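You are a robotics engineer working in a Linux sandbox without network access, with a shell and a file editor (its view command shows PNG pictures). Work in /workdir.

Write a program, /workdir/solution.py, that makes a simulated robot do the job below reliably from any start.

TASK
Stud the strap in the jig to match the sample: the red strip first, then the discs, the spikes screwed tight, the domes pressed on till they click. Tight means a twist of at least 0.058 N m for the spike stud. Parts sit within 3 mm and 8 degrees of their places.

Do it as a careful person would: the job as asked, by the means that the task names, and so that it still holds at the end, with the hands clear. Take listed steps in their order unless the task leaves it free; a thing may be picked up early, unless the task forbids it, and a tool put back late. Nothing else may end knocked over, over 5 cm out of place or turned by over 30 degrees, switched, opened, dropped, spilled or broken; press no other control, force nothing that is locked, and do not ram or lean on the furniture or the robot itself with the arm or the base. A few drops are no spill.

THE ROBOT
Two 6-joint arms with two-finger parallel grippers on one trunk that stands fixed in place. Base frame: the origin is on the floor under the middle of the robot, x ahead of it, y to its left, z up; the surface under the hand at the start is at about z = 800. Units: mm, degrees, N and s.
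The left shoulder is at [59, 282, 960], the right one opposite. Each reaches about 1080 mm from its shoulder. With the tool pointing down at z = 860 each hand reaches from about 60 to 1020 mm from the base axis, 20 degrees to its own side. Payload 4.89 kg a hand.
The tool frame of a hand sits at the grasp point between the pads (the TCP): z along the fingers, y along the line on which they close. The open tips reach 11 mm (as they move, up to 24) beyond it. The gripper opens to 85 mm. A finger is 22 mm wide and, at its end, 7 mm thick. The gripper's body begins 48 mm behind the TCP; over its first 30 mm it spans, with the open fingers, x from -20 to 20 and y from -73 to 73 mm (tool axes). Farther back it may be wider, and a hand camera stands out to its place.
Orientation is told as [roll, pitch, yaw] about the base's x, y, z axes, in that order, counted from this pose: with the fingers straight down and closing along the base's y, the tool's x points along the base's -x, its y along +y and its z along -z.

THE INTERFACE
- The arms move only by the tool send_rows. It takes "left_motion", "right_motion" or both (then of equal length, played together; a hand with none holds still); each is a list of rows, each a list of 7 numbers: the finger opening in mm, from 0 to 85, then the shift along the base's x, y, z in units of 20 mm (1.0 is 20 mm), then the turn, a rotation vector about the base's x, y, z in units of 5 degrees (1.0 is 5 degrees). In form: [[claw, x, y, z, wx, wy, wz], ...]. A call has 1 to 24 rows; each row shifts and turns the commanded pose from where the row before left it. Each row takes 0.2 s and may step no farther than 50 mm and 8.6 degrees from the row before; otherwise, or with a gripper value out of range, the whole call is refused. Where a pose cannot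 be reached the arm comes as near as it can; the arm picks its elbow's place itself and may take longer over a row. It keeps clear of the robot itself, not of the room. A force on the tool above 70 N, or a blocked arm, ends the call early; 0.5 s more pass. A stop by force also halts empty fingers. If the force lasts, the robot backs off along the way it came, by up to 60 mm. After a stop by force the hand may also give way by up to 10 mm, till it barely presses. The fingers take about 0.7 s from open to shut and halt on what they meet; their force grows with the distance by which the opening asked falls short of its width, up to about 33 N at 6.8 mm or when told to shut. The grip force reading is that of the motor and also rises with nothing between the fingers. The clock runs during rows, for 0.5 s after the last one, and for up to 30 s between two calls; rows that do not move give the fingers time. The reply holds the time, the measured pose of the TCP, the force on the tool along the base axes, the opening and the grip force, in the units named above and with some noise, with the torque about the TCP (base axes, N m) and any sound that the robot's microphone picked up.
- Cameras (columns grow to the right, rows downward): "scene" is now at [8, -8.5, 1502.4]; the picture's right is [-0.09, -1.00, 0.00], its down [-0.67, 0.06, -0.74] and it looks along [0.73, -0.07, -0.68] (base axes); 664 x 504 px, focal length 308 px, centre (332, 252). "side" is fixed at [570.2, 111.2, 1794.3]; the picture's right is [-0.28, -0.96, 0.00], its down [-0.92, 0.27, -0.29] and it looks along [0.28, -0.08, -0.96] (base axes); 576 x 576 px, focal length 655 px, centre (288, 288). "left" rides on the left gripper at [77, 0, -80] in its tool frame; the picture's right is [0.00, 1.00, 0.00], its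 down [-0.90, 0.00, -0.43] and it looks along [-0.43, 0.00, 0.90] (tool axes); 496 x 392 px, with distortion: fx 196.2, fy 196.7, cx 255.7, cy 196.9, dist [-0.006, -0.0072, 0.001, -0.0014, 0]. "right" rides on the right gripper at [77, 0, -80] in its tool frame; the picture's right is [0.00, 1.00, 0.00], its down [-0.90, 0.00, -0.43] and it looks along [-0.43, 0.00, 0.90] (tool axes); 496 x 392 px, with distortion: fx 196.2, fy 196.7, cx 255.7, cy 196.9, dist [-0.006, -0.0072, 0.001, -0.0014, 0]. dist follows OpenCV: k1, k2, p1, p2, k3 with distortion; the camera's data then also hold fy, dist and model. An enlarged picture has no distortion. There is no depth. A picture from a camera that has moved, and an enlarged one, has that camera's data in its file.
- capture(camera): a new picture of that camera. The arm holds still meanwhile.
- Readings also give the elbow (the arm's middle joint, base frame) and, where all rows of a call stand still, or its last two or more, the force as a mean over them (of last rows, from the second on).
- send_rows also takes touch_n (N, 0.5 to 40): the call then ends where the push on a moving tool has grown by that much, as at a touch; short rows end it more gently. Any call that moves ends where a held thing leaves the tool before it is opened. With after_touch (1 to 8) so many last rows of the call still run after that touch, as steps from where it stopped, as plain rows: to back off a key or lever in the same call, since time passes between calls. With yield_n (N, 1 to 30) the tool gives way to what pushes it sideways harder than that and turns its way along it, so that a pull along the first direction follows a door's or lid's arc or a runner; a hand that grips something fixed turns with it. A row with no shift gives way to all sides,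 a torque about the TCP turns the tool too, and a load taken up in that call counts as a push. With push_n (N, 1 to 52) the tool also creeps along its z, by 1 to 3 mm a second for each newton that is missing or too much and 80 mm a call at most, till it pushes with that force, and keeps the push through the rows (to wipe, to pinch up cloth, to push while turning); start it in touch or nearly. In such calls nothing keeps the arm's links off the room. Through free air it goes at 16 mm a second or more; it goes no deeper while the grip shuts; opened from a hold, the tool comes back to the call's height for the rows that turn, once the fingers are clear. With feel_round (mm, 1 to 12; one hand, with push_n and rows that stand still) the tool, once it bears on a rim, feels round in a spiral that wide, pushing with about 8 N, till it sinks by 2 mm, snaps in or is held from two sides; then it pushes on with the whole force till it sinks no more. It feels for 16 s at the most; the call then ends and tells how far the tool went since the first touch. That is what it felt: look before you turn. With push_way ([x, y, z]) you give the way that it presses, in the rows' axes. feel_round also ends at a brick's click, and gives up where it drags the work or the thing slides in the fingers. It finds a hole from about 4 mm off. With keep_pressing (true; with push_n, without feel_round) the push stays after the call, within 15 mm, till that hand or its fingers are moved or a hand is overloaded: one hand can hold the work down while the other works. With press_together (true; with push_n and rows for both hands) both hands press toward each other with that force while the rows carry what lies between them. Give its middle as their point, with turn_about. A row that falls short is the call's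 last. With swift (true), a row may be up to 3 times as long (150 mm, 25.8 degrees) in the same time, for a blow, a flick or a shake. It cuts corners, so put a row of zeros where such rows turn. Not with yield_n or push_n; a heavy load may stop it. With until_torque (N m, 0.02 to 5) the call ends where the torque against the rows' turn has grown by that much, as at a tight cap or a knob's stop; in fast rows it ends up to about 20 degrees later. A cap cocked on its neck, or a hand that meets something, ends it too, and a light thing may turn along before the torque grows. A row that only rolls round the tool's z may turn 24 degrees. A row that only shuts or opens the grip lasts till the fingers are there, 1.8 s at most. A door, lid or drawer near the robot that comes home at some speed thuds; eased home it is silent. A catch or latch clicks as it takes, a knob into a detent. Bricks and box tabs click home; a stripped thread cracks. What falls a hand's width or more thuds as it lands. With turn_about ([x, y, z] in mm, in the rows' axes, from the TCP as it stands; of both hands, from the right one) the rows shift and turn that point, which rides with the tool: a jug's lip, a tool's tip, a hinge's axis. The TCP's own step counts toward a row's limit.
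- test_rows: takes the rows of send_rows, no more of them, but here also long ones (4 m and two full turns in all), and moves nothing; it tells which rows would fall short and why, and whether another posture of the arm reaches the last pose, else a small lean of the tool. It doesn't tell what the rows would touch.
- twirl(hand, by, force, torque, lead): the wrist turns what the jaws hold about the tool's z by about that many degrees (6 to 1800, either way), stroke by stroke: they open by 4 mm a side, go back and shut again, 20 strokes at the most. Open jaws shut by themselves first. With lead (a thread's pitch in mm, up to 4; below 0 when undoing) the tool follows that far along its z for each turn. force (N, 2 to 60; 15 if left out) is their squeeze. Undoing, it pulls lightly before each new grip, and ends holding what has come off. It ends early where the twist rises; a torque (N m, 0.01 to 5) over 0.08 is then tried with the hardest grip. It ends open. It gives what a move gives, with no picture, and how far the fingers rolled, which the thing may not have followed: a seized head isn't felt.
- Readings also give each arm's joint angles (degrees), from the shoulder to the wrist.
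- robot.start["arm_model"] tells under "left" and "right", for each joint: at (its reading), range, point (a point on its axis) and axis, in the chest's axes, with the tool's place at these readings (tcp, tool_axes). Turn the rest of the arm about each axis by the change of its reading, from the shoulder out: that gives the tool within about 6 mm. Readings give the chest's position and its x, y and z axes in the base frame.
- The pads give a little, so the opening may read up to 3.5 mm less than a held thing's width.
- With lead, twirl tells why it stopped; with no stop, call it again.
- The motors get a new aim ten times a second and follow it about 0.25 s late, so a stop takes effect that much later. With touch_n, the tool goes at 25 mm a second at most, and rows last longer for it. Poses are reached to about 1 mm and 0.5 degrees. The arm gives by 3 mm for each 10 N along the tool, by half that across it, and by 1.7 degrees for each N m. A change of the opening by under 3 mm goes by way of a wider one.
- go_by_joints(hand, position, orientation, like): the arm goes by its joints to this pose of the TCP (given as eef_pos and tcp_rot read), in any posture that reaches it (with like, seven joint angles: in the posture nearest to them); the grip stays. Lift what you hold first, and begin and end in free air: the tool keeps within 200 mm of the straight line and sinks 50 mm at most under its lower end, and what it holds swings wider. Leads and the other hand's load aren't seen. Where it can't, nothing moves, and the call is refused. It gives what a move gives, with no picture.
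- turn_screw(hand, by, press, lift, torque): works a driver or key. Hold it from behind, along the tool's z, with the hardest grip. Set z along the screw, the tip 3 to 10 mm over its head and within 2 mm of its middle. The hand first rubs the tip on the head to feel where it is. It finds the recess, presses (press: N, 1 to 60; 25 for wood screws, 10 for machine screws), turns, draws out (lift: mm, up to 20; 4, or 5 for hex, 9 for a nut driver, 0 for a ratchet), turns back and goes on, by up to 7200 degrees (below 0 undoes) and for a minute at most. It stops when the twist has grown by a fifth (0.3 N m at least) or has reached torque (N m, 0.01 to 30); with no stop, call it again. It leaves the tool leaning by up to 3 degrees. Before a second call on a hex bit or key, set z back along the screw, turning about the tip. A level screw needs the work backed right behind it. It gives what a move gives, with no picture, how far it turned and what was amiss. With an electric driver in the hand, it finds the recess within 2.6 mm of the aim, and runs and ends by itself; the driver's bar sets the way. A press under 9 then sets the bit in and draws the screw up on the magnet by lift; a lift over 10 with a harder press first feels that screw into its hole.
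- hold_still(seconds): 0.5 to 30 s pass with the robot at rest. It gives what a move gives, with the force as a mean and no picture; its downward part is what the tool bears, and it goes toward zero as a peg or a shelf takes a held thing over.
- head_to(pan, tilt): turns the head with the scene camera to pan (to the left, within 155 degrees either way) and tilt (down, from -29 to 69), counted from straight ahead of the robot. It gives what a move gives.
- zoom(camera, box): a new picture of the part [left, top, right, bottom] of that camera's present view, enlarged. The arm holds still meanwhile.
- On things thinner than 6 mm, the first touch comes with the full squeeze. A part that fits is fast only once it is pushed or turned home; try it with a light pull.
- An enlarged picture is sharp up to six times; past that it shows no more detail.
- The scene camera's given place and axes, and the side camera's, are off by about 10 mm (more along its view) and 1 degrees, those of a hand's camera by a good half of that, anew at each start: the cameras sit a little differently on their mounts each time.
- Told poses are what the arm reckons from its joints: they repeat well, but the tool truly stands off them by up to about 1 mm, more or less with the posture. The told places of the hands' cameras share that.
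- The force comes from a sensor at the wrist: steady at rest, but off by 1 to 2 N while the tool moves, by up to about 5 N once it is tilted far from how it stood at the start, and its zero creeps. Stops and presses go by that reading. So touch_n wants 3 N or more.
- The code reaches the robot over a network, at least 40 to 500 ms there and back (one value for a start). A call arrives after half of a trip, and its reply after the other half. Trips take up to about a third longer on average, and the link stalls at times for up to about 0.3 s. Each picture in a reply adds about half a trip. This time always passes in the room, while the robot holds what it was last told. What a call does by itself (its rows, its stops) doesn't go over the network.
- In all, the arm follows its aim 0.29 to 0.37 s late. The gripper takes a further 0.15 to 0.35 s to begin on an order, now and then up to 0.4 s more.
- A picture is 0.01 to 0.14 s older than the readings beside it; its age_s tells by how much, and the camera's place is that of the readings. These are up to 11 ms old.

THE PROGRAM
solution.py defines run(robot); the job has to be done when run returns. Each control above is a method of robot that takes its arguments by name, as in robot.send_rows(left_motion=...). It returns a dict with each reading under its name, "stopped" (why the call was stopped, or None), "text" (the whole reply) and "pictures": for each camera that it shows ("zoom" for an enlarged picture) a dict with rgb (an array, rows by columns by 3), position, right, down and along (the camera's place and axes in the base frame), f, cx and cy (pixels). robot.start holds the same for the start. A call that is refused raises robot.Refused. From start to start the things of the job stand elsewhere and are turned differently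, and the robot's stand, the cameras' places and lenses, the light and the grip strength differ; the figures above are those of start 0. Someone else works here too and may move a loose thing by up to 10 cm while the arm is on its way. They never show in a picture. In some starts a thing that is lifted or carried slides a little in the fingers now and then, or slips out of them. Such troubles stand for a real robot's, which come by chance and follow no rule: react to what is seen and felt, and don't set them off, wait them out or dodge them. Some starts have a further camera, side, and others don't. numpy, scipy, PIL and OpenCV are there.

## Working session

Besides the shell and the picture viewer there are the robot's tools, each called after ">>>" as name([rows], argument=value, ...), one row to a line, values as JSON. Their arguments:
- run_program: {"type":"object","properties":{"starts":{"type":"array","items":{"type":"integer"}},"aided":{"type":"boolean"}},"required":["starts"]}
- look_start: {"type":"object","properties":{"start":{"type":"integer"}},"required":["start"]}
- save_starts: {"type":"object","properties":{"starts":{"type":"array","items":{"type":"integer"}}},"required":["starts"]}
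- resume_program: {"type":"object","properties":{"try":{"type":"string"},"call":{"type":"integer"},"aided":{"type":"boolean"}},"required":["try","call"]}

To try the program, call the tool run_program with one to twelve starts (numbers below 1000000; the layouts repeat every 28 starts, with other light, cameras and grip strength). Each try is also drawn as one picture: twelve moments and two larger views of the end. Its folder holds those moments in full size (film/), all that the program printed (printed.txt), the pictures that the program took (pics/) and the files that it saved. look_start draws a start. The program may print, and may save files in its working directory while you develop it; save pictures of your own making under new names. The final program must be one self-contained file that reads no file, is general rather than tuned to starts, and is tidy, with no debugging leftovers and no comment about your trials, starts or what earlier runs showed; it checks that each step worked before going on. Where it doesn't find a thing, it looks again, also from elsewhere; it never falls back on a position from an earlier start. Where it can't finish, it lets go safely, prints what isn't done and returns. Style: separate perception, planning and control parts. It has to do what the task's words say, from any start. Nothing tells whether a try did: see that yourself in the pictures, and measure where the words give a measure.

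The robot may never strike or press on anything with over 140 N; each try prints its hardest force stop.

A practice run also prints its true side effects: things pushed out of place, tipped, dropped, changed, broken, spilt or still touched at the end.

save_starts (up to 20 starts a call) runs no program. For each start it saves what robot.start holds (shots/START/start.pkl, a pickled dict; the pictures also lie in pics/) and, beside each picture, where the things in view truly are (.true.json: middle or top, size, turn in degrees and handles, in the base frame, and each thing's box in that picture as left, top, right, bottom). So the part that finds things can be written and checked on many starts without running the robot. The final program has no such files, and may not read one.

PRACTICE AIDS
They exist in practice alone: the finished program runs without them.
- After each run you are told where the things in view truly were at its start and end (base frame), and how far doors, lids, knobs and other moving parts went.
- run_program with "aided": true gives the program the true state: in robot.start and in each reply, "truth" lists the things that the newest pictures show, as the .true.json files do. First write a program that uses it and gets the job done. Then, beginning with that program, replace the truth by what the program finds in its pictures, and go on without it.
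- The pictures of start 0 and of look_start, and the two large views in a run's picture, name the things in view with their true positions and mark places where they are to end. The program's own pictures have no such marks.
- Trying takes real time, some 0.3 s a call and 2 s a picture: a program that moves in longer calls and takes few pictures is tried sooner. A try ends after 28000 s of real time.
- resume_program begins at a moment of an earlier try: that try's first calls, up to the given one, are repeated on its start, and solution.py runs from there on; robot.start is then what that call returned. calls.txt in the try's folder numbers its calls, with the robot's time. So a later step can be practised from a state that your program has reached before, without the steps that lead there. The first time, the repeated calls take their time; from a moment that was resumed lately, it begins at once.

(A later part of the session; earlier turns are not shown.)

```bash
cd /workdir; cat src/a_head.py src/e_control.py
```

```text
"""Stud the strap in the jig to match the sample.

Perception finds the parts by fitting their outlines to pictures of the hand
cameras, planning picks arm poses within reach, and control moves the hands.
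The job at the end of the file ties the three together and checks each step.
Units are mm, degrees and N, in the robot's base frame unless said otherwise.
"""
import itertools
from collections import Counter
from dataclasses import dataclass, field
from functools import cached_property, lru_cache

import cv2
import numpy as np
from scipy.optimize import least_squares
from scipy.spatial.transform import Rotation

X_AXIS, Y_AXIS, UP = np.eye(3)


class Setback(Exception):
    """A step did not work out; the message says how."""


# ---------------------------------------------------------------- geometry

def unit(vector):
    return np.asarray(vector, float) / np.linalg.norm(vector)


def flat(vector):
    """The horizontal part of a vector."""
    return np.array([vector[0], vector[1], 0.0])


def gap(a, b):
    """Horizontal distance between two points."""
    return float(np.hypot(a[0] - b[0], a[1] - b[1]))


def turn(axis, degrees):
    return Rotation.from_rotvec(unit(axis) * degrees, degrees=True).as_matrix()


def turn_by(rotation_vector):
    return Rotation.from_rotvec(rotation_vector, degrees=True).as_matrix()


def turn_between(start, end):
    """Rotation vector that takes one orientation to another."""
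    return Rotation.from_matrix(end @ start.T).as_rotvec(degrees=True)


def bearing(vector):
    return float(np.degrees(np.arctan2(vector[1], vector[0])))


def direction(heading, tilt=90.0):
    """Unit vector that is tilted from the vertical toward a heading."""
    h, t = np.radians([heading, tilt])
    return np.array([np.sin(t) * np.cos(h), np.sin(t) * np.sin(h), np.cos(t)])


def angle_between(a, b):
    return float(np.degrees(np.arccos(np.clip(unit(a) @ unit(b), -1, 1))))


def upright(heading=0.0, tilt=0.0):
    """Axes whose z is direction(heading, tilt)."""
    return turn(UP, heading) @ turn(Y_AXIS, tilt)


@dataclass(frozen=True, eq=False)
class Pose:
    """An origin and three axes (the columns)."""
    origin: np.ndarray
    axes: np.ndarray = field(default_factory=lambda: np.eye(3))

    @property
    def z(self):
        return self.axes[:, 2]

    @property
    def tilt(self):
        return angle_between(self.z, UP)

    def to_world(self, points):
        return np.asarray(points, float) @ self.axes.T + self.origin

    def to_local(self, points):
        return (np.asarray(points, float) - self.origin) @ self.axes

    def inverse(self):
        return Pose(-self.origin @ self.axes, self.axes.T)

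    def shifted(self, offset):
        return Pose(self.origin + offset, self.axes)

    def turned(self, rotation, pivot):
        return Pose(pivot + rotation @ (self.origin - pivot), rotation @ self.axes)

    def __matmul__(self, other):
        return Pose(self.to_world(other.origin), self.axes @ other.axes)


# ---------------------------------------------------------------- control

MAX_ROWS = 24
ROLL_STEP = 23.0
STROKE = 165.0          # the hand screws from minus this to plus this
AIMED_TWIST = 0.10      # N m; well over what counts as tight, as the reading is noisy


class Link:
    """The robot, and its latest readings."""

    def __init__(self, robot):
        self.robot = robot
        self.readings = robot.start
        self.clicked = False

    def call(self, control, **arguments):
        try:
            return getattr(self.robot, control)(**arguments)
        except self.robot.Refused as refusal:
            raise Setback(f"{control} was refused: {refusal}") from refusal

    def send(self, side, rows, **options):
        """Play rows on one arm; tells whether they were stopped early."""
        for first in range(0, len(rows), MAX_ROWS):
            motion = [[float(value) for value in row] for row in rows[first:first + MAX_ROWS]]
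            self.readings = self.call("send_rows", **{side + "_motion": motion}, **options)
            self.clicked |= any(sound in str(self.readings.get("heard")) for sound in ("click", "snap"))
            if self.readings["stopped"]:
                return True
        return False

    def look_around(self, pan, tilt):
        self.readings = self.call("head_to", pan=pan, tilt=tilt)
        return Picture(self.call("capture", camera="scene")["pictures"]["scene"])


class Hand:
    """One arm with its gripper and camera."""

    def __init__(self, link, side):
        self.link, self.side = link, side
        self.arm = Arm(link.robot.start, side)
        self.claw = min(self.opening, WIDE_OPEN)
        self.grip = None
        self.height_error = 0.0
        self.view = link.robot.start["pictures"][side]
        self.mount = self.pose.inverse() @ Picture(self.view).camera
        self.mount_error = Pose(np.zeros(3))

    def _read(self, name):
        return np.array(self.link.readings[f"{self.side}_{name}"], float)

    @property
    def pose(self):
        axes = Rotation.from_euler("xyz", self._read("tcp_rot"), degrees=True).as_matrix() @ TOOL_DOWN
        return Pose(self._read("eef_pos") - UP * self.height_error, axes)

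    @property
    def opening(self):
        return float(self._read("grip_width"))

    @property
    def holding(self):
        return self.grip is not None and -3.0 < self.opening - self.grip.width < 2.0

    @property
    def held(self):
        """The pose of the part in the hand."""
        return self.pose @ self.grip.pose

    @property
    def twist(self):
        """The torque that resists tightening."""
        return float(-self._read("ft_torque") @ self.pose.z)

    def _row(self, shift=(0, 0, 0), rotation=(0, 0, 0)):
        return [self.claw, *np.divide(shift, 20.0), *np.divide(rotation, 5.0)]

    def _send(self, rows, **options):
        return self.link.send(self.side, rows, **options)

    def move(self, *corners):
        """Go through free air, pausing at each corner."""
        rows, here = [], self.pose
        for corner in corners:
            for pose in waypoints(self.arm, here, corner):
                rows.append(self._row(pose.origin - here.origin, turn_between(here.axes, pose.axes)))
                here = pose
            rows.append(self._row())
        if self._send(rows):
            raise Setback(f"the {self.side} hand was stopped on its way")
        if np.linalg.norm(self.pose.origin - here.origin) > 8.0:
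            raise Setback(f"the {self.side} hand did not arrive")

    def settle(self, goal):
        """Take out what is left of a move's error, in the arm's smallest steps."""
        for _ in range(4):
            shift, rotation = goal.origin - self.pose.origin, turn_between(self.pose.axes, goal.axes)
            if np.abs(shift[:2]).max() <= 0.6 and abs(shift[2]) <= 0.8 and np.abs(rotation).max() <= 0.4:
                return
            self._send([self._row(np.clip(np.rint(shift), -9, 9), np.clip(np.rint(rotation * 2) / 2, -3, 3)), self._row()])

    def rise(self, distance):
        count = int(np.ceil(abs(distance) / 5.0))
        self._send([self._row(UP * distance / count)] * count)

    def feel(self, distance, step=1.2, force=3.5):
        """Go up, or down for a distance below zero, until something is felt; tells whether it was."""
        count = int(np.ceil(abs(distance) / step))
        return self._send([self._row(UP * distance / count)] * count + [self._row()], touch_n=force)

    def lower_to(self, goal, beyond=0.0):
        """Go down to a pose, the last of the way slowly; tells whether something was felt."""
        near = goal.shifted(UP * 4.0)
        shift, rotation = near.origin - self.pose.origin, turn_between(self.pose.axes, near.axes)
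        count = int(np.ceil(np.linalg.norm(shift) / 4.0))
        if shift[2] < -2.0 and self._send([self._row(shift / count, rotation / count)] * count + [self._row()], touch_n=4.0):
            return True
        self.settle(near)
        return self.feel(goal.origin[2] - beyond - self.pose.origin[2])

    def press_till_click(self):
        """Push down, ever harder; tells whether a click has been heard."""
        for force in (9.0, 16.0):
            if not self.link.clicked:
                self.feel(-6.0, step=0.8, force=force)
        return self.link.clicked

    def tug(self):
        """Pull lightly at what is held; tells whether it is fast."""
        level = self.pose.origin[2]
        self.rise(1.0)
        fast = self.feel(5.0, step=0.8, force=3.0)
        if fast:
            self._send([self._row(UP * (level - self.pose.origin[2]))])
        return fast

    def set_claw(self, opening):
        self.claw = opening
        self._send([self._row()])

    def let_go(self):
        """Open a little and draw the fingers off upward."""
        self.set_claw(min(max(self.opening, self.grip.width if self.grip else 0.0) + RELEASE_ROOM, WIDE_OPEN))
        self.grip = None
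        self.rise(10.0)

    def roll(self, degrees, step=ROLL_STEP, rest=0, **options):
        """Turn about the fingers' own axis; tells whether that was stopped early."""
        count = max(int(np.ceil(abs(degrees) / step)), 1)
        return self._send([self._row(rotation=self.pose.z * degrees / count)] * count + [self._row()] * rest, **options)

    def roll_to(self, angle, **options):
        return self.roll(angle - self.arm.roll(self.pose), **options)

    def stroke(self):
        """One turn of the wrist with a light grip, which slips once the spike is snug."""
        self.set_claw(SPIKE.width - 4.5)
        self.roll_to(STROKE, until_torque=AIMED_TWIST)

    def go_back(self, tool):
        """Let the spike go and take the wrist back for the next stroke."""
        self.set_claw(SPIKE.width + RELEASE_ROOM)
        self.roll_to(-STROKE)
        self.settle(self.arm.with_roll(tool, self.arm.roll(self.pose)))

    def mean_twist(self):
        twists = [self.twist]
        for _ in range(3):
            self._send([self._row()])
            twists.append(self.twist)
        return float(np.mean(twists))

    def tighten(self):
        """Turn by small steps with the hardest grip; gives the twist that is then held."""
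        idle = self.mean_twist()
        self.set_claw(0.0)
        for _ in range(8):
            self.roll(7.0)
            if self.twist - idle > AIMED_TWIST:
                break
        return self.mean_twist() - idle

    def look(self, point, width):
        """An enlarged picture of about that width around a point."""
        x, y, depth = (self.pose @ self.mount @ self.mount_error).to_local(point)
        size, focal = np.array(self.view["rgb"].shape[1::-1]), self.view["f"]
        half = (size / 2 - 1) * np.clip(focal * width / max(depth, 1.0) / size[0], 1 / 6, 1.0)
        centre = np.array([self.view["cx"], self.view["cy"]]) + np.array([x, y]) * focal / max(depth, 1.0)
        centre = np.clip(centre, half, size - half)
        reply = self.link.call("zoom", camera=self.side, box=[float(edge) for edge in (*(centre - half), *(centre + half))])
        return Picture(reply["pictures"]["zoom"], self.mount_error, self.height_error)
```

```bash
cd /workdir; cat src/f_job.py
```

```text
# ---------------------------------------------------------------- the job

CLEAR_SIGHT = 0.2       # the least agreement of a part that is seen from close by
CLEAR_STRIP = 0.38      # and of the strip, whose long edges fit many things
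LIKELY_SIGHT = 0.24     # of a part that is worth a closer look at once
FAINT_SIGHT = 0.17      # and of one that is worth it when nothing better turns up
TILE = 114.0
PARK_HEIGHT = 280.0
MOST_TRIES = 14         # to fill one seat
MOST_SEARCHES = 4       # in a row that find nothing
MOST_TIME = 9000.0


class Scout:
    """Moves the hands' cameras about, and keeps what is known of the workplace."""

    def __init__(self, robot):
        self.link = Link(robot)
        self.hands = [Hand(self.link, side) for side in ("left", "right")]
        self.arms = [hand.arm for hand in self.hands]
        self.hand = None    # the one over the board; the other is parked
        self.board = None
        self.sample, self.posts, self.seats, self.loose = [], [], [], []

    # -- what stands where

    def standing(self):
        return self.sample + self.posts + [seat for seat in self.seats if seat.filled] + self.loose

    def open_seats(self, shape, colour=None):
        return [seat for seat in self.seats if seat.shape is shape and not seat.filled and colour in (None, seat.colour)]

    def missing(self, shapes):
        wanted = Counter((seat.shape, seat.colour) for seat in self.seats if seat.shape in shapes and not seat.filled)
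        return bool(wanted - Counter((part.shape, part.colour) for part in self.loose))

    def usable(self, shape):
        return [part for part in self.loose if part.shape is shape and self.open_seats(shape, part.colour)]

    def on_jig(self, part):
        return bool((np.abs(self.board.to_local(part.hull)[:, :2]) < (125, 22)).all(1).any())

    def on_sample(self, places):
        return (np.abs(self.board.to_local(places) - SAMPLE)[..., :2] < (135, 24)).all(-1)

    def ground(self):
        """The heights of whatever a loose part may lie on."""
        return Terrain(self.board, [seat for seat in self.seats if seat.filled and seat.shape not in STUDS]).height

    # -- getting about

    def park(self, hand):
        outside = np.sign(hand.arm.base[1])
        place = flat(hand.arm.base) + 470 * direction(25 * outside) + UP * (TABLE_HEIGHT + PARK_HEIGHT)
        climb = max(place[2] - 100 - hand.pose.origin[2], 0.0)
        hand.move(hand.pose.shifted(UP * climb), Pose(place, tool_axes(25 * outside)))

    def use(self, arm):
        hand = self.hands[self.arms.index(arm)]
        if self.hand not in (None, hand):
            self.park(self.hand)
        self.hand = hand
        return hand

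    def use_handiest(self, point):
        """Work on with the hand that gets over a point most easily, if any does."""
        def ease(arm):
            reach = min(arm.slack(Pose(point + UP * 60, TOOL_DOWN)), 0.0)
            return reach - abs(point[1] - arm.base[1]) / 4 + 60 * (arm is self.hand.arm)

        arms = [arm for arm in self.arms if viewing_pose(arm, point, 50.0) and viewing_pose(arm, point, 135.0)]
        return self.use(max(arms, key=ease)) if arms else None

    def _bulk(self):
        """The opening and the load with which the hand needs room."""
        grip = self.hand.grip
        return (grip.width, grip.surface) if grip else (max(self.hand.claw, self.hand.opening), None)

    def travel(self, goal):
        terrain = Terrain(self.board, self.standing(), margin=8)
        self.hand.move(*route(self.hand.arm, terrain, self.hand.pose, goal, *self._bulk()))

    def open_wide(self):
        """Open the empty fingers, once they are above everything near."""
        hand = self.hand
        if hand.grip is None and hand.claw < WIDE_OPEN:
            lack = 4.0 - Terrain(self.board, self.standing(), margin=30).clearance(hand.pose, hand.claw)
            if lack > 0:
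                hand.move(hand.pose.shifted(UP * lack))
            hand.claw = WIDE_OPEN

    def views(self, targets, width, height, rolls=(-50.0, 0.0, 50.0)):
        """Pictures of some points from several sides, as the hand rolls above them."""
        hand, centre = self.hand, np.mean(targets, axis=0)
        tool = viewing_pose(hand.arm, centre, height)
        if tool is None:
            raise Setback("a place is too far away to look at")
        self.open_wide()
        rolls = sorted(rolls, reverse=hand.arm.roll(hand.pose) > 0)
        terrain = Terrain(self.board, self.standing(), margin=8)
        lift = max(7.0 - terrain.clearance(hand.arm.with_roll(tool, roll), *self._bulk())
                   for roll in np.linspace(rolls[0], rolls[-1], 7))
        self.travel(hand.arm.with_roll(tool, rolls[0]).shifted(UP * max(lift, 0.0)))
        pictures = []
        for roll in rolls:
            if pictures and hand.roll_to(roll, rest=1):
                raise Setback("the hand was stopped while it looked")
            pictures += [hand.look(target, width) for target in targets]
        return pictures

    # -- getting to know the workplace

    def prepare(self):
        for hand in self.hands:
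            self.park(hand)
        self.find_board()
        for hand in sorted(self.hands, key=lambda hand: gap(hand.arm.base, self.board.to_world(DISC_RESTS[0]))):
            self.use(hand.arm)
            persist(self.calibrate)
            if not self.seats:
                persist(self.read_sample)
                self.search((DISC,), self.board.to_world(DISC_AREA), 1)
        self.search(STUDS, self.board.to_world(STUD_AREA), 9)

    def find_board(self):
        for pan, tilt in ((0, 43), (25, 43), (-25, 43), (0, 55)):
            centre = np.array([700.0, 0.0, TABLE_HEIGHT + BOARD_THICKNESS])
            pose, score = match_plan(BOARD_PLAN, self.link.look_around(pan, tilt), centre, 400, 8, np.arange(0, 360, 6))
            if score > 0.45:
                self.board = pose
                return
        raise Setback("the board is nowhere to be seen")

    def overview(self, attempt):
        """One picture of the whole jig, another one for each attempt."""
        return self.views([self.board.origin], 900, 170 + 25 * attempt, rolls=(15.0 * attempt * (-1) ** attempt,))[0]

    def calibrate(self, attempt):
        """Find out how the hand's camera sits on its mount, by the look of the posts and the feel of the strap."""
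        hand, yaws = self.hand, bearing(self.board.axes[:, 0]) + np.arange(-6, 7)
        strap = match_plan(BOARD_PLAN, self.overview(attempt), self.board.origin + UP * STRAP_TOP, 60, 3, yaws)[0]
        if not self.seats:
            self.move_board(strap.shifted(-UP * STRAP_TOP))
        pictures, spread = [], 50.0 - 10 * attempt
        for along in (-51, 51):
            first, second, third = self.views([strap.to_world([along, 0, 6])], 150, 70, (-spread, 0.0, spread))
            pictures += [second, first, third]
        sightings, strap = track_posts(pictures, strap)
        spots = strap.to_world(np.outer([-1.5, 1.5], X_AXIS) * PITCH)
        felt = self.touch(min(spots, key=lambda spot: gap(spot, hand.arm.base)), strap.axes[:, 1])
        hand.mount_error, strap, _ = fit_mount(sightings, Pose(flat(strap.origin) + UP * felt, strap.axes))
        if self.seats:
            hand.height_error = felt - STRAP_TOP - self.board.origin[2]
        else:
            self.move_board(strap.shifted(-UP * STRAP_TOP))

    def touch(self, spot, across):
        """Touch a spot between two posts with the shut fingers, their broad side across the row; gives its height."""
        hand = self.hand
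        heading = bearing(across * np.copysign(1.0, across @ (spot - hand.arm.base)))
        tool = hand.arm.stretched(Pose(spot + UP * (fingertip(0.0) + 5), tool_axes(heading)))
        if tool is None:
            raise Setback("the strap is out of reach")
        hand.claw = 0.0
        self.travel(tool.shifted(UP * 30))
        touched = hand.lower_to(tool, beyond=20.0)
        felt = lowest_corner(hand.pose, 0.0)
        hand.rise(25.0)
        if not touched or abs(felt - spot[2]) > 8.0:
            raise Setback("the strap was not felt where it was expected")
        return felt

    def read_sample(self, attempt):
        """See what belongs on each post."""
        targets = self.board.to_world(SAMPLE + np.outer([-80, 0, 80], X_AXIS) + UP * 15)
        pictures = self.views(targets, 125, 85, (-35.0 - 12 * attempt, 35.0 - 12 * attempt))
        strip = find_near(STRIP, self.board @ Pose(SAMPLE + UP * STRAP_TOP), pictures, 9, (3, 3, 2, 0.5, 0.5, 1), (-1, 0, 1))
        rows = [read_post(strip.pose @ Pose(X_AXIS * offset + UP * STRIP.height), pictures) for offset in POST_OFFSETS]
        if strip.score < 0.1 or any(row[-1].score < 0.15 for row in rows):
            raise Setback("the sample could not be made out")
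        strap = self.board @ Pose(UP * STRAP_TOP)
        self.sample, self.seats = sum(rows, []), [Seat(STRIP, strap, stub=POST_TOP[SPIKE] - STRAP_TOP)]
        for offset, row in zip(POST_OFFSETS, rows):
            length, level = POST_TOP[row[-1].shape] - STRAP_TOP, STRIP.height
            self.posts.append(Part(posts([length]), strap @ Pose(X_AXIS * offset)))
            for part in row:
                self.seats.append(Seat(part.shape, strap @ Pose(X_AXIS * offset + UP * level), colour=part.colour, stub=length - level))
                level += part.shape.height

    def move_board(self, pose):
        """Take the board, and all that is fixed to it, to be at another pose."""
        change, self.board = pose @ self.board.inverse(), pose
        for part in self.sample + self.posts + self.seats:
            part.pose = change @ part.pose

    def locate(self, seat):
        """Move the seats to where this one's posts are now seen; tells whether they could be made out."""
        if seat.shape is STRIP:
            row = posts([post.shape.height for post in self.posts], POST_OFFSETS)
            pictures = self.views(seat.pose.to_world([[-68, 0, 6], [68, 0, 6]]), 120, 70, (-45.0, 0.0, 45.0))
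            seen = find_near(row, seat.pose, pictures, 7, (2, 2, 3, 0.05, 0.3, 1), (-1.4, -0.7, 0, 0.7, 1.4))
            board = Pose(flat(seen.pose.origin) + UP * self.board.origin[2], upright(bearing(seen.pose.axes[:, 0])))
        else:
            pictures = self.views([seat.pose.origin + UP * seat.stub / 2], 55, seat.stub / 2 + (65 if self.hand.grip else 50))
            seen = find_near(posts([seat.stub]), seat.pose, pictures, 5, (1.5, 1.5, 1.5, 0.01, 0.01, 0.01))
            board = self.board.shifted(flat(seen.pose.origin - seat.pose.origin))
        if seen.score > CLEAR_SIGHT:
            self.move_board(board)
        return seen.score > CLEAR_SIGHT

    # -- finding loose parts

    def search(self, shapes, around, most, attempt=0):
        """Look for what is missing, in ever wider circles, and at last at whatever faintly seemed to be it."""
        places = self.board.to_local(around) * [1, 1, 0] + grid(5 * TILE, TILE) + (attempt % 2) * TILE / 2 * (X_AXIS + Y_AXIS)
        places = self.board.to_world(places[(np.abs(places[:, :2] - (-60, 0)) < (470, 290)).all(1)])
        rolls, doubts = np.array([-50.0, 0.0, 50.0]) + 25 * (0, 1, -1)[attempt % 3], []
        for tile in sorted(places, key=lambda place: gap(place, around))[:most]:
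            if self.missing(shapes) and self.use_handiest(tile):
                pictures = self.views([tile + UP * 5], 175, 130, rolls)
                square = tile, TILE / 2 + 3, self.ground()
                sightings = search_parts(shapes, pictures, *square, 10)
                if SPIKE in shapes:
                    sightings = apart(sightings + search_tips(pictures, *square), 10)
                doubts += [seen for seen in sightings if FAINT_SIGHT < seen.score <= LIKELY_SIGHT]
                self.follow_up([seen for seen in sightings if seen.score > LIKELY_SIGHT], shapes)
        self.follow_up(doubts, shapes)

    def follow_up(self, sightings, shapes):
        for seen in sorted(filter(self.is_new, sightings), key=lambda seen: -seen.score)[:25]:
            if self.missing(shapes) and self.is_new(seen) and self.use_handiest(seen.middle):
                self.note(seen)

    def search_strip(self, attempt):
        self.use_handiest(self.board.origin)
        seen = spot_strip(self.overview(attempt % 4), self.board.origin + UP * REST_HEIGHT, 330, self.on_sample)
        if self.use_handiest(seen.middle):
            self.note(seen)

    def is_new(self, seen):
        alike = STUDS if seen.shape in STUDS else (seen.shape,)
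        return all(gap(seen.middle, known.middle) > 11 for known in self.standing() if known.shape in alike)

    def note(self, guess):
        """Look closely at where a part seems to be; gives the loose part that is there, if any, and keeps it in mind."""
        self.loose.append(guess)
        try:
            seen = self.see_strip(guess) if guess.shape is STRIP else self.see_small_part(guess)
        finally:
            self.loose.remove(guess)
        if seen is None or not self.is_new(seen) or self.on_sample(seen.middle) and seen.shape is STRIP:
            return None
        for seat in self.open_seats(seen.shape, seen.colour):
            if seen.shape not in STUDS and sits_on(seen, seat):
                seat.filled = True
                return None
        self.loose.append(seen)
        return seen

    def see_strip(self, guess, rolls=(-45.0, 0.0, 45.0)):
        pictures = self.views(guess.pose.to_world([[-62, 0, 3], [62, 0, 3]]), 150, 80, rolls)
        seen = fit_strip(guess.pose, pictures)
        return seen if seen.score > CLEAR_STRIP and ends_show(seen, pictures) else None

    def see_small_part(self, guess):
        pictures, ground = self.views([guess.middle], 60, 55), self.ground()
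        sightings = search_parts(STUDS if guess.shape in STUDS else (DISC,), pictures, guess.middle, 12, ground, 2)
        for seen in sightings:
            seen.colour = disc_colour(seen.pose, pictures) if seen.shape is DISC else ""
        sightings = [seen for seen in sightings if seen.score > CLEAR_SIGHT and seen.colour != "red"]
        if not sightings:
            return None
        seen = min(sightings, key=lambda seen: gap(seen.middle, guess.middle) - 30 * seen.score)
        if seen.shape is DISC and not seen.propped:
            seen.pose = Pose(seen.middle - UP * DISC.height / 2)
        afloat = seen.shape.lowest(seen.pose) - ground(seen.middle)
        if abs(afloat) < 3.0 and not seen.propped:
            seen.pose = seen.pose.shifted(UP * (np.clip(afloat, 0.0, 1.0) - afloat))
        return seen


def sits_on(part, seat):
    offset = part.pose.origin - seat.pose.origin
    if part.shape is STRIP and (part.pose.tilt > 1.2 or offset[2] > 1.0 or abs(part.pose.axes[:, 0] @ seat.pose.axes[:, 0]) < 0.99):
        return False
    return np.hypot(*offset[:2]) < 3.0 and abs(offset[2]) < 1.8 and part.pose.tilt < 7.0


def persist(step, attempts=3):
    """Do a step, and again in another way if it does not work out."""
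    for attempt in range(attempts):
        try:
            return step(attempt)
        except Setback as setback:
            print(f"setback: {setback}")
            if attempt == attempts - 1:
                raise


class Job(Scout):
    """Mounts the parts in their order."""

    def __init__(self, robot):
        super().__init__(robot)
        self.losses = {}        # for each shape, where one last went missing
        self.just_lost = False
        self.searches = 0
        self.faults = []

    def mount_all(self, shape):
        while self.open_seats(shape):
            self.mount_one(shape)

    def mount_one(self, shape):
        count, self.searches = len(self.open_seats(shape)), 0
        for tries in range(MOST_TRIES):
            if self.searches > MOST_SEARCHES or self.link.readings["t"] > MOST_TIME:
                break
            try:
                self.find(shape)
                if len(self.open_seats(shape)) == count:
                    self.advance(shape, whim=max(tries - 2, 0) / 2)
            except Setback as setback:
                print(f"setback: {setback}")
                self.recover()
            if len(self.open_seats(shape)) < count:
                return
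        raise Setback(f"a {shape.name} could not be mounted")

    def lose(self, shape, place):
        self.losses[shape], self.just_lost = place, True

    def find(self, shape):
        """Look for a part that has just gone missing, and search widely if there is none to go on with."""
        shapes, home = (STUDS, STUD_AREA) if shape in STUDS else ((shape,), DISC_AREA)
        around = self.losses.get(shape, self.board.to_world(home))
        if self.just_lost and shape is not STRIP:
            self.just_lost = False
            self.search(shapes, around, 9)
        if self.open_seats(shape) and not self.usable(shape):
            self.searches += 1
            if shape is STRIP:
                self.search_strip(self.searches - 1)
            else:
                self.search(shapes, around, 50, self.searches)

    def advance(self, shape, whim):
        """Bring one part to its seat, or a step nearer to it."""
        part, move = self.choose(shape, whim)
        hand = self.use(move.pick.arm)
        if move.seat:
            self.locate(move.seat)
        self.loose.remove(part)
        self.searches, place, part = 0, part.middle, self.note(part)
        if part not in self.usable(shape):
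            self.lose(shape, place)
            raise Setback(f"a {shape.name} is no longer where it was")
        planner, seats = self.planner(part, whim), self.open_seats(shape, part.colour)
        move = planner.direct_move([hand.arm], [move.seat]) if move.seat in seats else None
        if move is None and not planner.direct_move(self.arms, seats):
            move = planner.preparing_move([hand.arm], seats)
        if move is not None:
            self.take(part, move.pick)
            if move.seat:
                self.fit(move)
            else:
                self.put_down(move)

    def planner(self, part, whim=0.0):
        return Planner(self.arms, self.board, part, self.standing(), whim)

    def choose(self, shape, whim):
        """The part that is best moved next, and its move. What lies on the jig goes first."""
        parts = self.usable(shape)
        for group in (list(filter(self.on_jig, parts)), parts):
            planners = [self.planner(part, whim) for part in group]
            for plan in (Planner.direct_move, Planner.preparing_move):
                options = [(planner.part, plan(planner, self.arms, self.open_seats(shape, planner.part.colour))) for planner in planners]
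                options = [(part, move) for part, move in options if move]
                if options:
                    return min(options, key=lambda option: option[1].cost + 0.7 * (option[1].pick.arm is not self.hand.arm))
        self.loose = [part for part in self.loose if part not in parts]
        raise Setback(f"there is no {shape.name} that a hand can get at")

    def take(self, part, pick):
        hand = self.hand
        hand.claw = pick.grip.width + APPROACH_ROOM
        self.travel(pick.tool.shifted(UP * (part.hull[:, 2].max() + 7 - lowest_corner(pick.tool, hand.claw))))
        if hand.lower_to(pick.tool) and hand.pose.origin[2] > pick.tool.origin[2] + 2.0:
            raise Setback(f"the fingers met something above the {part.shape.name}")
        hand.settle(Pose(flat(pick.tool.origin) + UP * hand.pose.origin[2], pick.tool.axes))
        hand.grip = Grip.closing_on(part, hand.pose)
        hand.set_claw(0.0)
        if not hand.holding or hand.feel(8.0, step=2.0, force=6.0) or not hand.holding:
            hand.let_go()
            raise Setback(f"the {part.shape.name} did not come up with the fingers")
        self.loose.remove(part)

    def check_load(self):
        if not self.hand.holding:
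            raise Setback(f"the {self.hand.grip.shape.name} slipped out")

    def put_down(self, move):
        hand, grip = self.hand, self.hand.grip
        tool = grip.tool_on(move.spot, move.heading, move.tilt)
        self.travel(tool.shifted(UP * 12))
        self.check_load()
        hand.lower_to(tool, beyond=6.0)
        tilt = move.tilt if grip.shape in STUDS and abs(move.tilt) > 30 else 0.0
        self.loose.append(Part(grip.shape, grip.shape.resting(move.spot, upright(move.heading, -tilt)), colour=grip.colour))
        hand.let_go()

    def fit(self, move):
        """Put the held part over its post and make it fast."""
        hand, seat = self.hand, move.seat
        for attempt in range(2):
            if attempt and seat.shape is not STRIP:
                self.locate(seat)
            tool = self.tool_at(seat, move.heading)
            self.travel(tool.shifted(UP * (seat.stub + 4.0)))
            self.check_load()
            hand.settle(tool.shifted(UP * (seat.stub + 3.0)))
            self.link.clicked = False
            hand.feel(tool.origin[2] - 2.0 - hand.pose.origin[2])
            self.check_load()
            if self.make_fast(seat, tool):
                break
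            hand.rise(seat.stub + 4.0 - (hand.pose.origin[2] - tool.origin[2]))
        else:
            raise Setback(f"the {seat.shape.name} would not go on its post")
        hand.let_go()
        seat.filled = True
        self.inspect(seat)

    def tool_at(self, seat, heading):
        """The tool pose at which the held part is home on its seat."""
        hand, foot = self.hand, seat.pose.origin
        if seat.shape is SPIKE:
            axes = hand.arm.with_roll(screwing_pose(hand.arm, foot), -STROKE).axes
            return Pose(foot - axes @ hand.grip.pose.origin, axes)
        if seat.shape is STRIP:
            heading = bearing(seat.pose.axes[:, 0] * np.sign(direction(heading) @ seat.pose.axes[:, 0]))
        return hand.grip.tool_for(foot, heading)

    def make_fast(self, seat, tool):
        """Tells whether the part has gone over its post and, if it is a stud, is now fast on it."""
        hand = self.hand
        proud = hand.pose.origin[2] - tool.origin[2]
        if seat.shape is SPIKE:
            return self.screw(seat, tool)
        if seat.shape is DOME:
            return self.link.clicked or proud < seat.stub - 1.8 and hand.press_till_click()
        return proud < min(max(hand.grip.fall(), 0.0) + 3.0, seat.stub - 3.0)

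    def screw(self, seat, tool):
        """Tells whether the thread has taken; if so, the spike is run down and tightened."""
        hand = self.hand
        hand.rise(-0.7)
        hand.stroke()
        if not hand.tug():
            hand.set_claw(0.0)
            return False
        axis = Pose(seat.pose.origin - tool.z * hand.grip.pose.origin[2], tool.axes)
        travel, advance, twists = seat.stub - THREAD_ENTRY, THREAD_PITCH * STROKE / 180, []
        for stroke in range(1, int(travel / advance) + 7):
            hand.go_back(axis.shifted(UP * max(travel - advance * stroke, 0.5)))
            if advance * stroke >= travel:
                twists.append(hand.tighten())
                if is_tight(twists):
                    print(f"a spike is tight at {twists[-1]:.3f} N m")
                    return True
            hand.stroke()
        self.faults.append("tightening a spike")
        return True

    def inspect(self, seat):
        """Make sure by sight that a part sits on its seat."""
        shape = seat.shape
        for rolls in ((-40.0, 40.0), (-70.0, 0.0, 70.0)):
            if shape is STRIP:
                pictures = self.views(seat.pose.to_world([[-62, 0, 3], [62, 0, 3]]), 150, 80, rolls)
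            else:
                pictures = self.views([seat.middle], 60, 55, rolls)
            seen = find_near(shape, seat.pose, pictures, 4, (2, 2, 3, 4, 4, 2), heights=(0, 2, 4))
            there = seen.score > CLEAR_SIGHT and (shape is not STRIP or ends_show(seen, pictures))
            if there and sits_on(seen, seat):
                return
            if there and shape is STRIP and len(rolls) == 2:
                for along in (-1.5, 1.5):
                    self.touch(seat.pose.to_world([along * PITCH, 0, STRIP.height]), seat.pose.axes[:, 1])
        if shape in STUDS:
            self.faults.append(f"a {shape.name} that is fast but not seen to sit well")
            return
        seat.filled = False
        self.lose(shape, seat.middle)
        raise Setback(f"the {shape.name} does not sit on its seat")

    def recover(self):
        """Free the hand after a setback."""
        hand = self.hand
        for _ in range(2):
            try:
                if hand.holding and not hand.feel(10.0, step=2.5, force=6.0):
                    part = Part(hand.grip.shape, hand.held)
                    move = self.planner(part).laying_aside(Pick(hand.arm, hand.pose, hand.grip, 0.0))
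                    if move:
                        return self.put_down(move)
            except Setback as setback:
                print(f"setback: {setback}")
        if hand.grip:
            self.lose(hand.grip.shape, hand.held.origin)
        if hand.claw < WIDE_OPEN:
            hand.let_go()


def is_tight(twists):
    """One measurement has to be well over the mark; the mean of three is surer."""
    return twists[-1] > TIGHT_TWIST + 0.015 or len(twists) >= 3 and np.mean(twists[-3:]) > TIGHT_TWIST + 0.004


def run(robot):
    job = Job(robot)
    try:
        job.prepare()
        for shape in (STRIP, DISC, SPIKE, DOME):
            job.mount_all(shape)
    except Setback as setback:
        print(f"gave up: {setback}")
    undone = [seat.shape.name for seat in job.seats if not seat.filled] if job.seats else ["the whole job"]
    undone += job.faults
    print("not done: " + ", ".join(undone) if undone else "the strap is studded like the sample")
    try:
        if job.hand:
            job.park(job.hand)
    except Setback as setback:
        print(f"setback: {setback}")
```

```bash
cd /workdir; cat src/d_plan.py
```

```text
# ---------------------------------------------------------------- planning

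ROLL_LIMIT = 168.0      # of the last joint, a little inside its range
REACH_MARGIN = 3.0
STEEPEST_LEAN = 60.0
STANDS_UP_FROM = 14.0   # a stud let go at this tilt rocks upright
APPROACH_ROOM = 10.0    # the fingers open this much wider than a part to take it
RELEASE_ROOM = 7.0      # and this much to let it go
EVERY_HEADING = np.arange(0.0, 360.0, 15.0)


class Arm:
    """Closed-form inverse kinematics of one arm, elbow and wrist up."""

    def __init__(self, start, side):
        model = start["arm_model"][side]
        points, axes = np.array(model["point"]), np.array(model["axis"])
        in_plane = points - np.outer(points @ axes[1], axes[1])
        self.side = side
        self.base = np.array(start["chest position"]) + points[0]
        self.sense = float(np.sign(axes[0][2]))
        self.upper_arm = np.linalg.norm(in_plane[3] - in_plane[1])
        self.forearm = np.linalg.norm(in_plane[4] - in_plane[3])
        self.side_step = (points[5] - points[0]) @ axes[1]
        self.wrist_link = np.linalg.norm(np.cross(points[6] - points[5], axes[6]))
        self.hand_length = abs((np.array(model["tcp"]) - points[5]) @ axes[6])

    def _wrist(self, tool):
        """The end of the forearm from the shoulder (out, up), and the direction of the link after it."""
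        centre = tool.origin - self.hand_length * tool.z - self.base
        swing = np.arctan2(centre[1], centre[0]) - np.arcsin(self.side_step / max(np.hypot(*centre[:2]), 200.0))
        out = np.array([np.cos(swing), np.sin(swing), 0.0])
        x, y, z = tool.z
        link = unit([-z * out[0], -z * out[1], x * out[0] + y * out[1]])
        end = centre - self.wrist_link * link
        return np.array([end @ out, end[2]]), link

    def slack(self, tool):
        """How much farther the arm could stretch."""
        return float(self.upper_arm + self.forearm - np.linalg.norm(self._wrist(tool)[0]))

    def roll(self, tool):
        """The last joint's angle, counted in the sense that tightens a screw."""
        link = self._wrist(tool)[1] @ tool.axes
        return float(np.degrees(np.arctan2(link[1], -link[0])))

    def with_roll(self, tool, roll):
        return Pose(tool.origin, tool.axes @ turn(UP, roll - self.roll(tool)))

    def wrist_height(self, tool):
        return float(self.base[2] + self._wrist(tool)[0][1])

    def reaches(self, tool):
        return self.slack(tool) >= REACH_MARGIN and abs(self.roll(tool)) <= ROLL_LIMIT

    def stretched(self, tool, most=45.0, pivot=24.0):
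        """The pose leant outward, about a point of its axis, as little as brings it within reach, or None."""
        axis, pivot = np.cross(flat(tool.origin - self.base), UP), tool.to_world(UP * pivot)
        for lean in np.arange(0.0, most + 0.1, 0.5):
            leant = tool.turned(turn(axis, lean), pivot)
            if self.slack(leant) >= REACH_MARGIN:
                return leant
        return None

    def outward(self, point):
        return bearing(point - self.base)


def box_surface(ranges, step):
    lines = [np.linspace(low, high, int(np.ceil((high - low) / step)) + 1) for low, high in ranges]
    points = box(*lines)
    return points[((points == points.min(0)) | (points == points.max(0))).any(1)]


@lru_cache(maxsize=None)
def hand_surface(opening):
    """Points all over the hand, in the tool frame."""
    fingers = [box_surface(ranges, 4.0 if ranges[0][1] < 15 else 8.0) for ranges in finger_boxes(opening)]
    return np.vstack(fingers + [box_surface(ranges, 10.0 if ranges[2][0] > -250 else 25.0) for ranges in BODY_BOXES])


class Terrain:
    """A map of how high things stand on and around the board."""
    HALF = np.array([640, 440])

    def __init__(self, board, parts=(), margin=0):
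        self.board = board
        self.heights = np.full(2 * self.HALF[::-1], -BOARD_THICKNESS, np.float32)
        hulls = FIXTURES + TOOL_CORNER + [board.to_local(part.hull) for part in parts]
        for hull in sorted(hulls, key=lambda points: points[:, 2].max()):
            corners = cv2.convexHull(np.rint(hull[:, :2] + self.HALF).astype(np.int32))
            cv2.fillConvexPoly(self.heights, corners, float(hull[:, 2].max()))
        if margin:
            self.heights = cv2.dilate(self.heights, cv2.getStructuringElement(cv2.MORPH_ELLIPSE, (2 * margin + 1,) * 2))

    def _cells(self, points):
        cells = np.rint(self.board.to_local(points)[..., :2] + self.HALF).astype(int).clip(0, 2 * self.HALF - 1)
        return cells[..., 1], cells[..., 0]

    def height(self, points):
        return self.board.origin[2] + self.heights[self._cells(points)]

    @cached_property
    def _open_radii(self):
        return cv2.distanceTransform((np.abs(self.heights) < 0.5).astype(np.uint8), cv2.DIST_L2, 5)

    def open_radius(self, points):
        """How far the board's face is bare around points."""
        return self._open_radii[self._cells(points)]

    def clearance(self, tool, opening, load=None):
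        """How far the hand could sink. Beside the board its bulk keeps high, as anything may stand there."""
        local = hand_surface(round(opening))
        if load is not None:
            local = np.vstack([local, load])
        points = tool.to_world(local)
        heights = self.height(points)
        beside = heights < self.board.origin[2] - BOARD_THICKNESS + 0.1
        behind = np.maximum(-local[:, 2] - 10.0, 0.0)
        return float((points[:, 2] - heights - np.where(beside, 0.35 * behind, np.minimum(0.1 * behind, 4.0))).min())


def waypoints(arm, start, goal):
    """Poses from start to goal, one for each row, along which the last joint turns evenly."""
    first, last = arm.roll(start), float(np.clip(arm.roll(goal), -ROLL_LIMIT, ROLL_LIMIT))
    swing = unit(np.cross(start.z, goal.z) + 1e-9 * X_AXIS) * angle_between(start.z, goal.z)
    count = max(int(np.ceil(np.linalg.norm(goal.origin - start.origin) / 42.0)), 1)
    while True:
        poses = [start]
        for share in np.arange(1, count + 1) / count:
            pose = Pose(start.origin + share * (goal.origin - start.origin), turn_by(share * swing) @ start.axes)
            poses.append(arm.with_roll(arm.stretched(pose) or pose, first + share * (last - first)))
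        steps = list(zip(poses, poses[1:]))
        excess = max(max(np.linalg.norm(turn_between(a.axes, b.axes)) / 8.3, np.linalg.norm(b.origin - a.origin) / 48.0)
                     for a, b in steps)
        if excess <= 1.0 or count > 200:
            return poses[1:]
        count = max(int(count * excess), count + 1)


def route(arm, terrain, start, goal, opening, load=None, margin=6.0):
    """The corners of a way to the goal that passes over everything in between."""
    between = [start] + waypoints(arm, start, goal)
    halves = [Pose((a.origin + b.origin) / 2, a.axes) for a, b in zip(between, between[1:])]
    lacking = [(margin - terrain.clearance(pose, opening, load), pose.origin[2]) for pose in between + halves]
    if max(lacking)[0] <= 0:
        return [goal]
    level = max(lack + z for lack, z in lacking)
    corners = [pose.shifted(UP * (level - pose.origin[2])) for pose in (start, goal) if level > pose.origin[2] + 1.0]
    return corners + [goal]


@dataclass(frozen=True, eq=False)
class Grip:
    """Where a part sits between the pads: its pose in the tool frame."""
    shape: Shape
    pose: Pose
    colour: str

    @classmethod
    def closing_on(cls, part, tool):
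        """What becomes of a part when the pads centre and square it."""
        local = tool.inverse() @ part.pose
        if abs(local.z[1]) > 0.7:
            axes, level = turn(UP, -90 * np.sign(local.z[1])) @ turn(Y_AXIS, 90) @ turn(X_AXIS, 180), part.shape.height / 2
        else:
            axes, level = turn(Y_AXIS, np.degrees(np.arctan2(local.z[0], local.z[2]))), part.shape.wall / 2
        return cls(part.shape, Pose(local.to_world(UP * level) * [1, 0, 1] - axes[:, 2] * level, axes), part.colour)

    @property
    def width(self):
        return self.shape.height if abs(self.pose.z[1]) > 0.7 else self.shape.width

    @property
    def easy_tilt(self):
        """The tilt at which it is best put down: a stud upright if it is held so, else the hand upright."""
        tilt = float(np.degrees(np.arctan2(self.pose.z[0], -self.pose.z[2])))
        if self.shape not in STUDS:
            return tilt
        return 0.0 if self.pose.tilt > 135 else float(np.copysign(88.0, tilt))

    @cached_property
    def surface(self):
        points = box_surface(((-120, 120), (-15, 15), (0, 3)), 4.0) if self.shape is STRIP else self.shape.hull
        return self.pose.to_world(points)

    @property
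    def hold(self):
        """How deep the line of contact lies inside the pads, on average and up to 3 mm."""
        line = self.pose.to_world(np.outer(np.linspace(0, self.shape.wall, 9), UP))
        inside = np.minimum(PAD_HALF_WIDTH - np.abs(line[:, 0]), fingertip(self.width) - line[:, 2])
        return float(inside.clip(0, 3).mean())

    def tool_for(self, foot, heading, tilt=0.0):
        """The tool pose that puts the part's foot there, tilted away from the heading."""
        return Pose(foot, upright(heading, -tilt)) @ self.pose.inverse()

    def fall(self, tilt=0.0):
        """How far the part is above the fingertips when it is tilted so."""
        tool = self.tool_for(np.zeros(3), 0.0, tilt)
        return self.shape.lowest(tool @ self.pose) - lowest_corner(tool, self.width)

    def tool_on(self, spot, heading, tilt=0.0):
        """The tool pose at which the part, or the fingertips under it, meet the ground at a spot."""
        foot = self.shape.resting(spot, upright(heading, -tilt)).origin
        return self.tool_for(foot + UP * max(self.fall(tilt), 0.0), heading, tilt)


def lowest_corner(tool, opening):
    return float(tool.origin[2] + tool.z[2] * fingertip(opening) - PAD_HALF_WIDTH * abs(tool.axes[2, 0]))


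@dataclass(eq=False)
class Pick:
    """A way to take hold of a part."""
    arm: Arm
    tool: Pose
    grip: Grip
    cost: float


@dataclass(eq=False)
class Move:
    """A pick and a putting down: on the seat or, for a new grip, on a spot of the board."""
    pick: Pick
    heading: float
    cost: float
    seat: Seat = None
    spot: np.ndarray = None
    tilt: float = 0.0


def cheapest(options):
    return min(filter(None, options), key=lambda option: option.cost, default=None)


class Planner:
    """Finds the next move for a part among the things that stand around it."""

    def __init__(self, arms, board, part, standing, whim=0.0):
        """A whim adds up to that much to each pose's cost by chance, so that other ways get their turn."""
        self.arms, self.board, self.part, self.whim = arms, board, part, whim
        others = [other for other in standing if other is not part]
        self.terrain = Terrain(board, others, margin=1)
        self.roomy = Terrain(board, others, margin=5)

    def direct_move(self, arms, seats):
        """The cheapest move of these arms straight to one of the seats, or None."""
        return cheapest([] if self.part.lying or self.part.propped else self._to_seats(arms, self.part, seats))

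    def preparing_move(self, arms, seats):
        """Their cheapest move to a spot from where the part is easier to seat, or None."""
        if self.part.lying:
            return cheapest(self._standing_up(arms) or self._laying_out(arms))
        if self.part.shape is STRIP:
            return cheapest(self.laying_aside(pick) for arm in arms for pick in self._upright_picks(arm, self.part))
        picks = [pick for arm in arms for pick in itertools.islice(self._upright_picks(arm, self.part), 4)]
        return self._relaying(sorted(picks, key=lambda pick: pick.cost), seats)

    def laying_aside(self, pick):
        """A move that puts the strip on its rests, or another part where it is easily taken up again, or None."""
        if pick.grip.shape is STRIP:
            along = self.board.axes[:, 0] * np.copysign(1.0, -pick.tool.axes[:, 0] @ self.board.axes[:, 0])
            return self.setting_down(pick, self.board.to_world(STRIP_REST), [bearing(along)])
        spots = sorted(self.free_spots, key=lambda spot: not within_easy_reach(pick.arm, spot))
        return next(filter(None, (self.setting_down(pick, spot, tilt=pick.grip.easy_tilt) for spot in spots)), None)

    @cached_property
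    def free_spots(self):
        """Open places on the board, the near and roomy ones first."""
        places = self.board.to_world(box(np.arange(-285, 286, 15), np.arange(-90, 91, 15), [0.0]))
        return sorted(places[self.terrain.open_radius(places) > 16.0], key=self._detour)

    def _detour(self, spot):
        return gap(spot, self.part.middle) + 12 * max(28.0 - float(self.terrain.open_radius(spot)), 0.0)

    def setting_down(self, pick, spot, headings=EVERY_HEADING, tilt=0.0):
        """The cheapest move that puts a part on a spot, or None."""
        moves = []
        for heading in headings:
            cost = self._room(pick.arm, pick.grip.tool_on(spot, heading, tilt), pick.grip.width + RELEASE_ROOM)
            if cost is not None:
                moves.append(Move(pick, heading, pick.cost + cost + self._detour(spot) / 100, None, spot, tilt))
        return cheapest(moves)

    def _room(self, arm, tool, opening):
        """A cost for a tool pose, or None if it is out of reach or too close to something."""
        if not arm.reaches(tool) or arm.wrist_height(tool) < self.board.origin[2] + 125:
            return None
        if self.terrain.clearance(tool, opening) < -0.6:
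            return None
        crowded = self.roomy.clearance(tool, opening + 4) < -1.5
        strained = max(20.0 - arm.slack(tool), 0.0) / 20 + abs(arm.roll(tool)) / 100 + abs(tool.origin[1] - arm.base[1]) / 300
        return 3.0 * crowded + strained + self.whim * np.random.random()

    def _grasp(self, part, heading, lean, tilt, along):
        """The tool pose that holds a part best, if it is to be let go at that tilt."""
        shape, axes = part.shape, tool_axes(heading, lean)
        level = shape.lowest(part.pose) + (0.5 if part.lying or part.propped else 1.5 if shape in STUDS else -2.0 - min(abs(lean), 20.0) / 14)
        width = Grip.closing_on(part, Pose(part.middle, axes)).width
        waist = part.pose.to_world(UP * (shape.wall if width == shape.width else shape.height) / 2)
        tool = Pose(waist - axes[:, 2] * fingertip(width), axes)
        tool = tool.shifted(UP * (level - lowest_corner(tool, width)))
        way = direction(heading)

        def merit(offset):
            grip = Grip.closing_on(part, tool.shifted(offset))
            return grip.hold - 0.2 * (not part.propped) * max(grip.fall(tilt) - 2.0, 0.0) - 0.03 * abs(offset @ way)

        best = (-np.inf, None)
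        for hoped, shift in sorted(((merit(way * shift), shift) for shift in np.arange(-10, 10.1, 1.25)), reverse=True):
            if hoped <= best[0]:
                break
            there = tool.shifted(way * (shift + along))
            lift = max(0.4 - self.terrain.clearance(there, width + APPROACH_ROOM), -self.terrain.clearance(there, width + 2), 0.0)
            best = max(best, (merit(way * shift + UP * lift), tuple(way * shift + UP * lift)))
        tool = tool.shifted(best[1])
        return tool.shifted(way * along), Grip.closing_on(part, tool).hold

    def _pick(self, arm, part, headings, lean, tilt=0.0, along=0.0):
        """The cheapest pick with one of these headings, or None."""
        picks = []
        for heading in headings:
            rough = Pose(part.middle + direction(heading) * along + UP * 15, tool_axes(heading, lean))
            if arm.slack(rough) < -25 or abs(arm.roll(rough)) > ROLL_LIMIT + 5:
                continue
            tool, hold = self._grasp(part, heading, lean, tilt, along)
            grip = Grip.closing_on(part, tool)
            cost = self._room(arm, tool, grip.width + APPROACH_ROOM)
            if cost is not None and hold > 0.8:
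                askew = abs(np.degrees(part.pose.z @ (tool.axes[:, 1] if part.propped else direction(heading))))
                aside = abs(grip.pose.origin[0]) * (2.0 if part.shape is SPIKE and not lean else 0.1)
                picks.append(Pick(arm, tool, grip, cost + 2 * (3.0 - hold) + abs(lean) / 5 + (not part.lying) * (askew / 2 + aside)))
        return cheapest(picks)

    def _upright_picks(self, arm, part):
        """Picks of an upright part, with ever more lean."""
        if part.shape is STRIP:
            headings = bearing(part.pose.axes[:, 0]) + np.array([0.0, 180.0])
            choices = [([heading], lean, along) for lean in (0, 10, -10, 20, -20, -30, -40)
                       for along in (0, -17, 17, -34, 34, -51, 51) for heading in headings]
        else:
            ahead = arm.outward(part.middle)
            choices = [(EVERY_HEADING + bearing(self.board.axes[:, 0]), 0, 0)]
            choices += [(ahead + np.arange(-75, 76, 15), lean, 0) for lean in (5, 10, 15, 20, 25)]
            choices += [(ahead + np.array([-140, -120, 120, 140]), lean, 0) for lean in (-30, -40)]
        return filter(None, (self._pick(arm, part, headings, lean, along=along) for headings, lean, along in choices))

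    def _to_seats(self, arms, part, seats):
        moves = []
        for arm in arms:
            for pick in itertools.islice(self._upright_picks(arm, part), 1 if part.shape is SPIKE else None):
                if moves and pick.tool.tilt < 180 - 5 * cheapest(moves).cost:
                    break
                moves += filter(None, [self._seating(pick, seat) for seat in seats])
        return moves

    def _seating(self, pick, seat):
        """The cheapest move that puts a part on its seat, or None."""
        arm, grip, foot = pick.arm, pick.grip, seat.pose.origin
        if grip.shape is SPIKE:
            tool = screwing_pose(arm, foot)
            centred = abs(grip.pose.origin[0]) < 1.0 and grip.pose.tilt > 170 and pick.tool.tilt > 179
            cost = pick.cost + abs(foot[1] - arm.base[1]) / 300
            return Move(pick, arm.outward(foot), cost + 2 * (180 - tool.tilt), seat) if tool and centred else None
        moves = []
        for heading in bearing(seat.pose.axes[:, 0]) + (np.array([0.0, 180.0]) if grip.shape is STRIP else EVERY_HEADING):
            tool = grip.tool_for(foot + UP * (max(grip.fall(), 0.0) + 1.0), heading)
            cost = self._room(arm, tool, grip.width + RELEASE_ROOM)
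            swung = grip.shape is STRIP and tool.axes[:, 0] @ pick.tool.axes[:, 0] < 0
            if cost is not None and arm.stretched(tool.shifted(UP * 14), most=1.0):
                moves.append(Move(pick, heading, pick.cost + cost + 20 * swung, seat))
        return cheapest(moves)

    def _relaying(self, picks, seats):
        """A move to a spot from where a hand can take the part straight to a seat, or None."""
        shape = self.part.shape
        takers = [arm for arm in self.arms
                  if shape is not SPIKE or any(screwing_pose(arm, seat.pose.origin) for seat in seats)]
        spots = [spot for spot in self.free_spots if any(within_easy_reach(arm, spot) for arm in takers)]
        spots.sort(key=lambda spot: self._detour(spot) + gap(spot, seats[0].pose.origin) / 2)
        for pick in picks:
            moves = filter(None, (self.setting_down(pick, spot, tilt=pick.grip.easy_tilt) for spot in spots))
            for move in itertools.islice(moves, 12):
                if self._to_seats(self.arms, Part(shape, Pose(move.spot)), seats):
                    return move
        return None

    def _tipping_pick(self, arm, part, tilt):
        """A pick from over the tip of a lying stud that lets it be brought to this tilt, or None."""
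        lean = max(part.pose.tilt - tilt - STEEPEST_LEAN, 0.0)
        headings = [bearing(-part.pose.z)] if part.pose.tilt < 165 else EVERY_HEADING
        return self._pick(arm, part, headings, lean, tilt) if lean <= 36 else None

    def _standing_up(self, arms):
        moves = []
        for pick in filter(None, (self._tipping_pick(arm, self.part, STANDS_UP_FROM) for arm in arms)):
            spots = (spot for spot in self.free_spots if within_easy_reach(pick.arm, spot))
            options = filter(None, (self.setting_down(pick, spot, tilt=STANDS_UP_FROM) for spot in spots))
            moves += itertools.islice(options, 12)
        return moves

    def _laying_out(self, arms):
        """Moves that put a stud on its side where, and pointing so that, it can be stood up."""
        shape, moves = self.part.shape, []
        for arm in arms:
            for pick, tilt in itertools.islice(self._lying_picks(arm), 1):
                for spot in self.free_spots:
                    headings = [heading for heading in EVERY_HEADING[::2]
                                if self._tipping_pick(arm, Part(shape, shape.resting(spot, upright(heading, -tilt))), STANDS_UP_FROM)]
                    move = self.setting_down(pick, spot, headings, tilt)
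                    if move:
                        moves.append(move)
                        break
        return moves

    def _lying_picks(self, arm):
        """Picks of a stud that is not upright, each with the tilt at which to lay it down."""
        part, tip = self.part, bearing(self.part.pose.z)
        if part.pose.tilt > 120:
            groups = [[(self._tipping_pick(arm, part, 90.0), 90.0)]]
        else:
            groups = ([(self._pick(arm, part, [tip + around], sign * lean, tilt), tilt)
                       for around, tilt in ((180, 88.0), (0, -88.0), (90, 88.0), (-90, 88.0))
                       for sign in ((1, -1) if lean else (1,))] for lean in (0, 10, 20, 30))
        for group in groups:
            yield from sorted((option for option in group if option[0]),
                              key=lambda option: option[0].cost + 5 * (option[0].grip.width != part.shape.width))


def within_easy_reach(arm, spot):
    return arm.slack(Pose(spot + UP * 26, TOOL_DOWN)) > 12


def viewing_pose(arm, point, height):
    """The tool over a point, leant toward it as far as the reach demands, or None."""
    return arm.stretched(Pose(point + UP * height, tool_axes(arm.outward(point))), pivot=height)


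def screwing_pose(arm, foot):
    """The tool over a spike on its post, as near to upright as the reach allows, or None."""
    return arm.stretched(Pose(foot + UP * 31, tool_axes(arm.outward(foot))), most=2.5)
```

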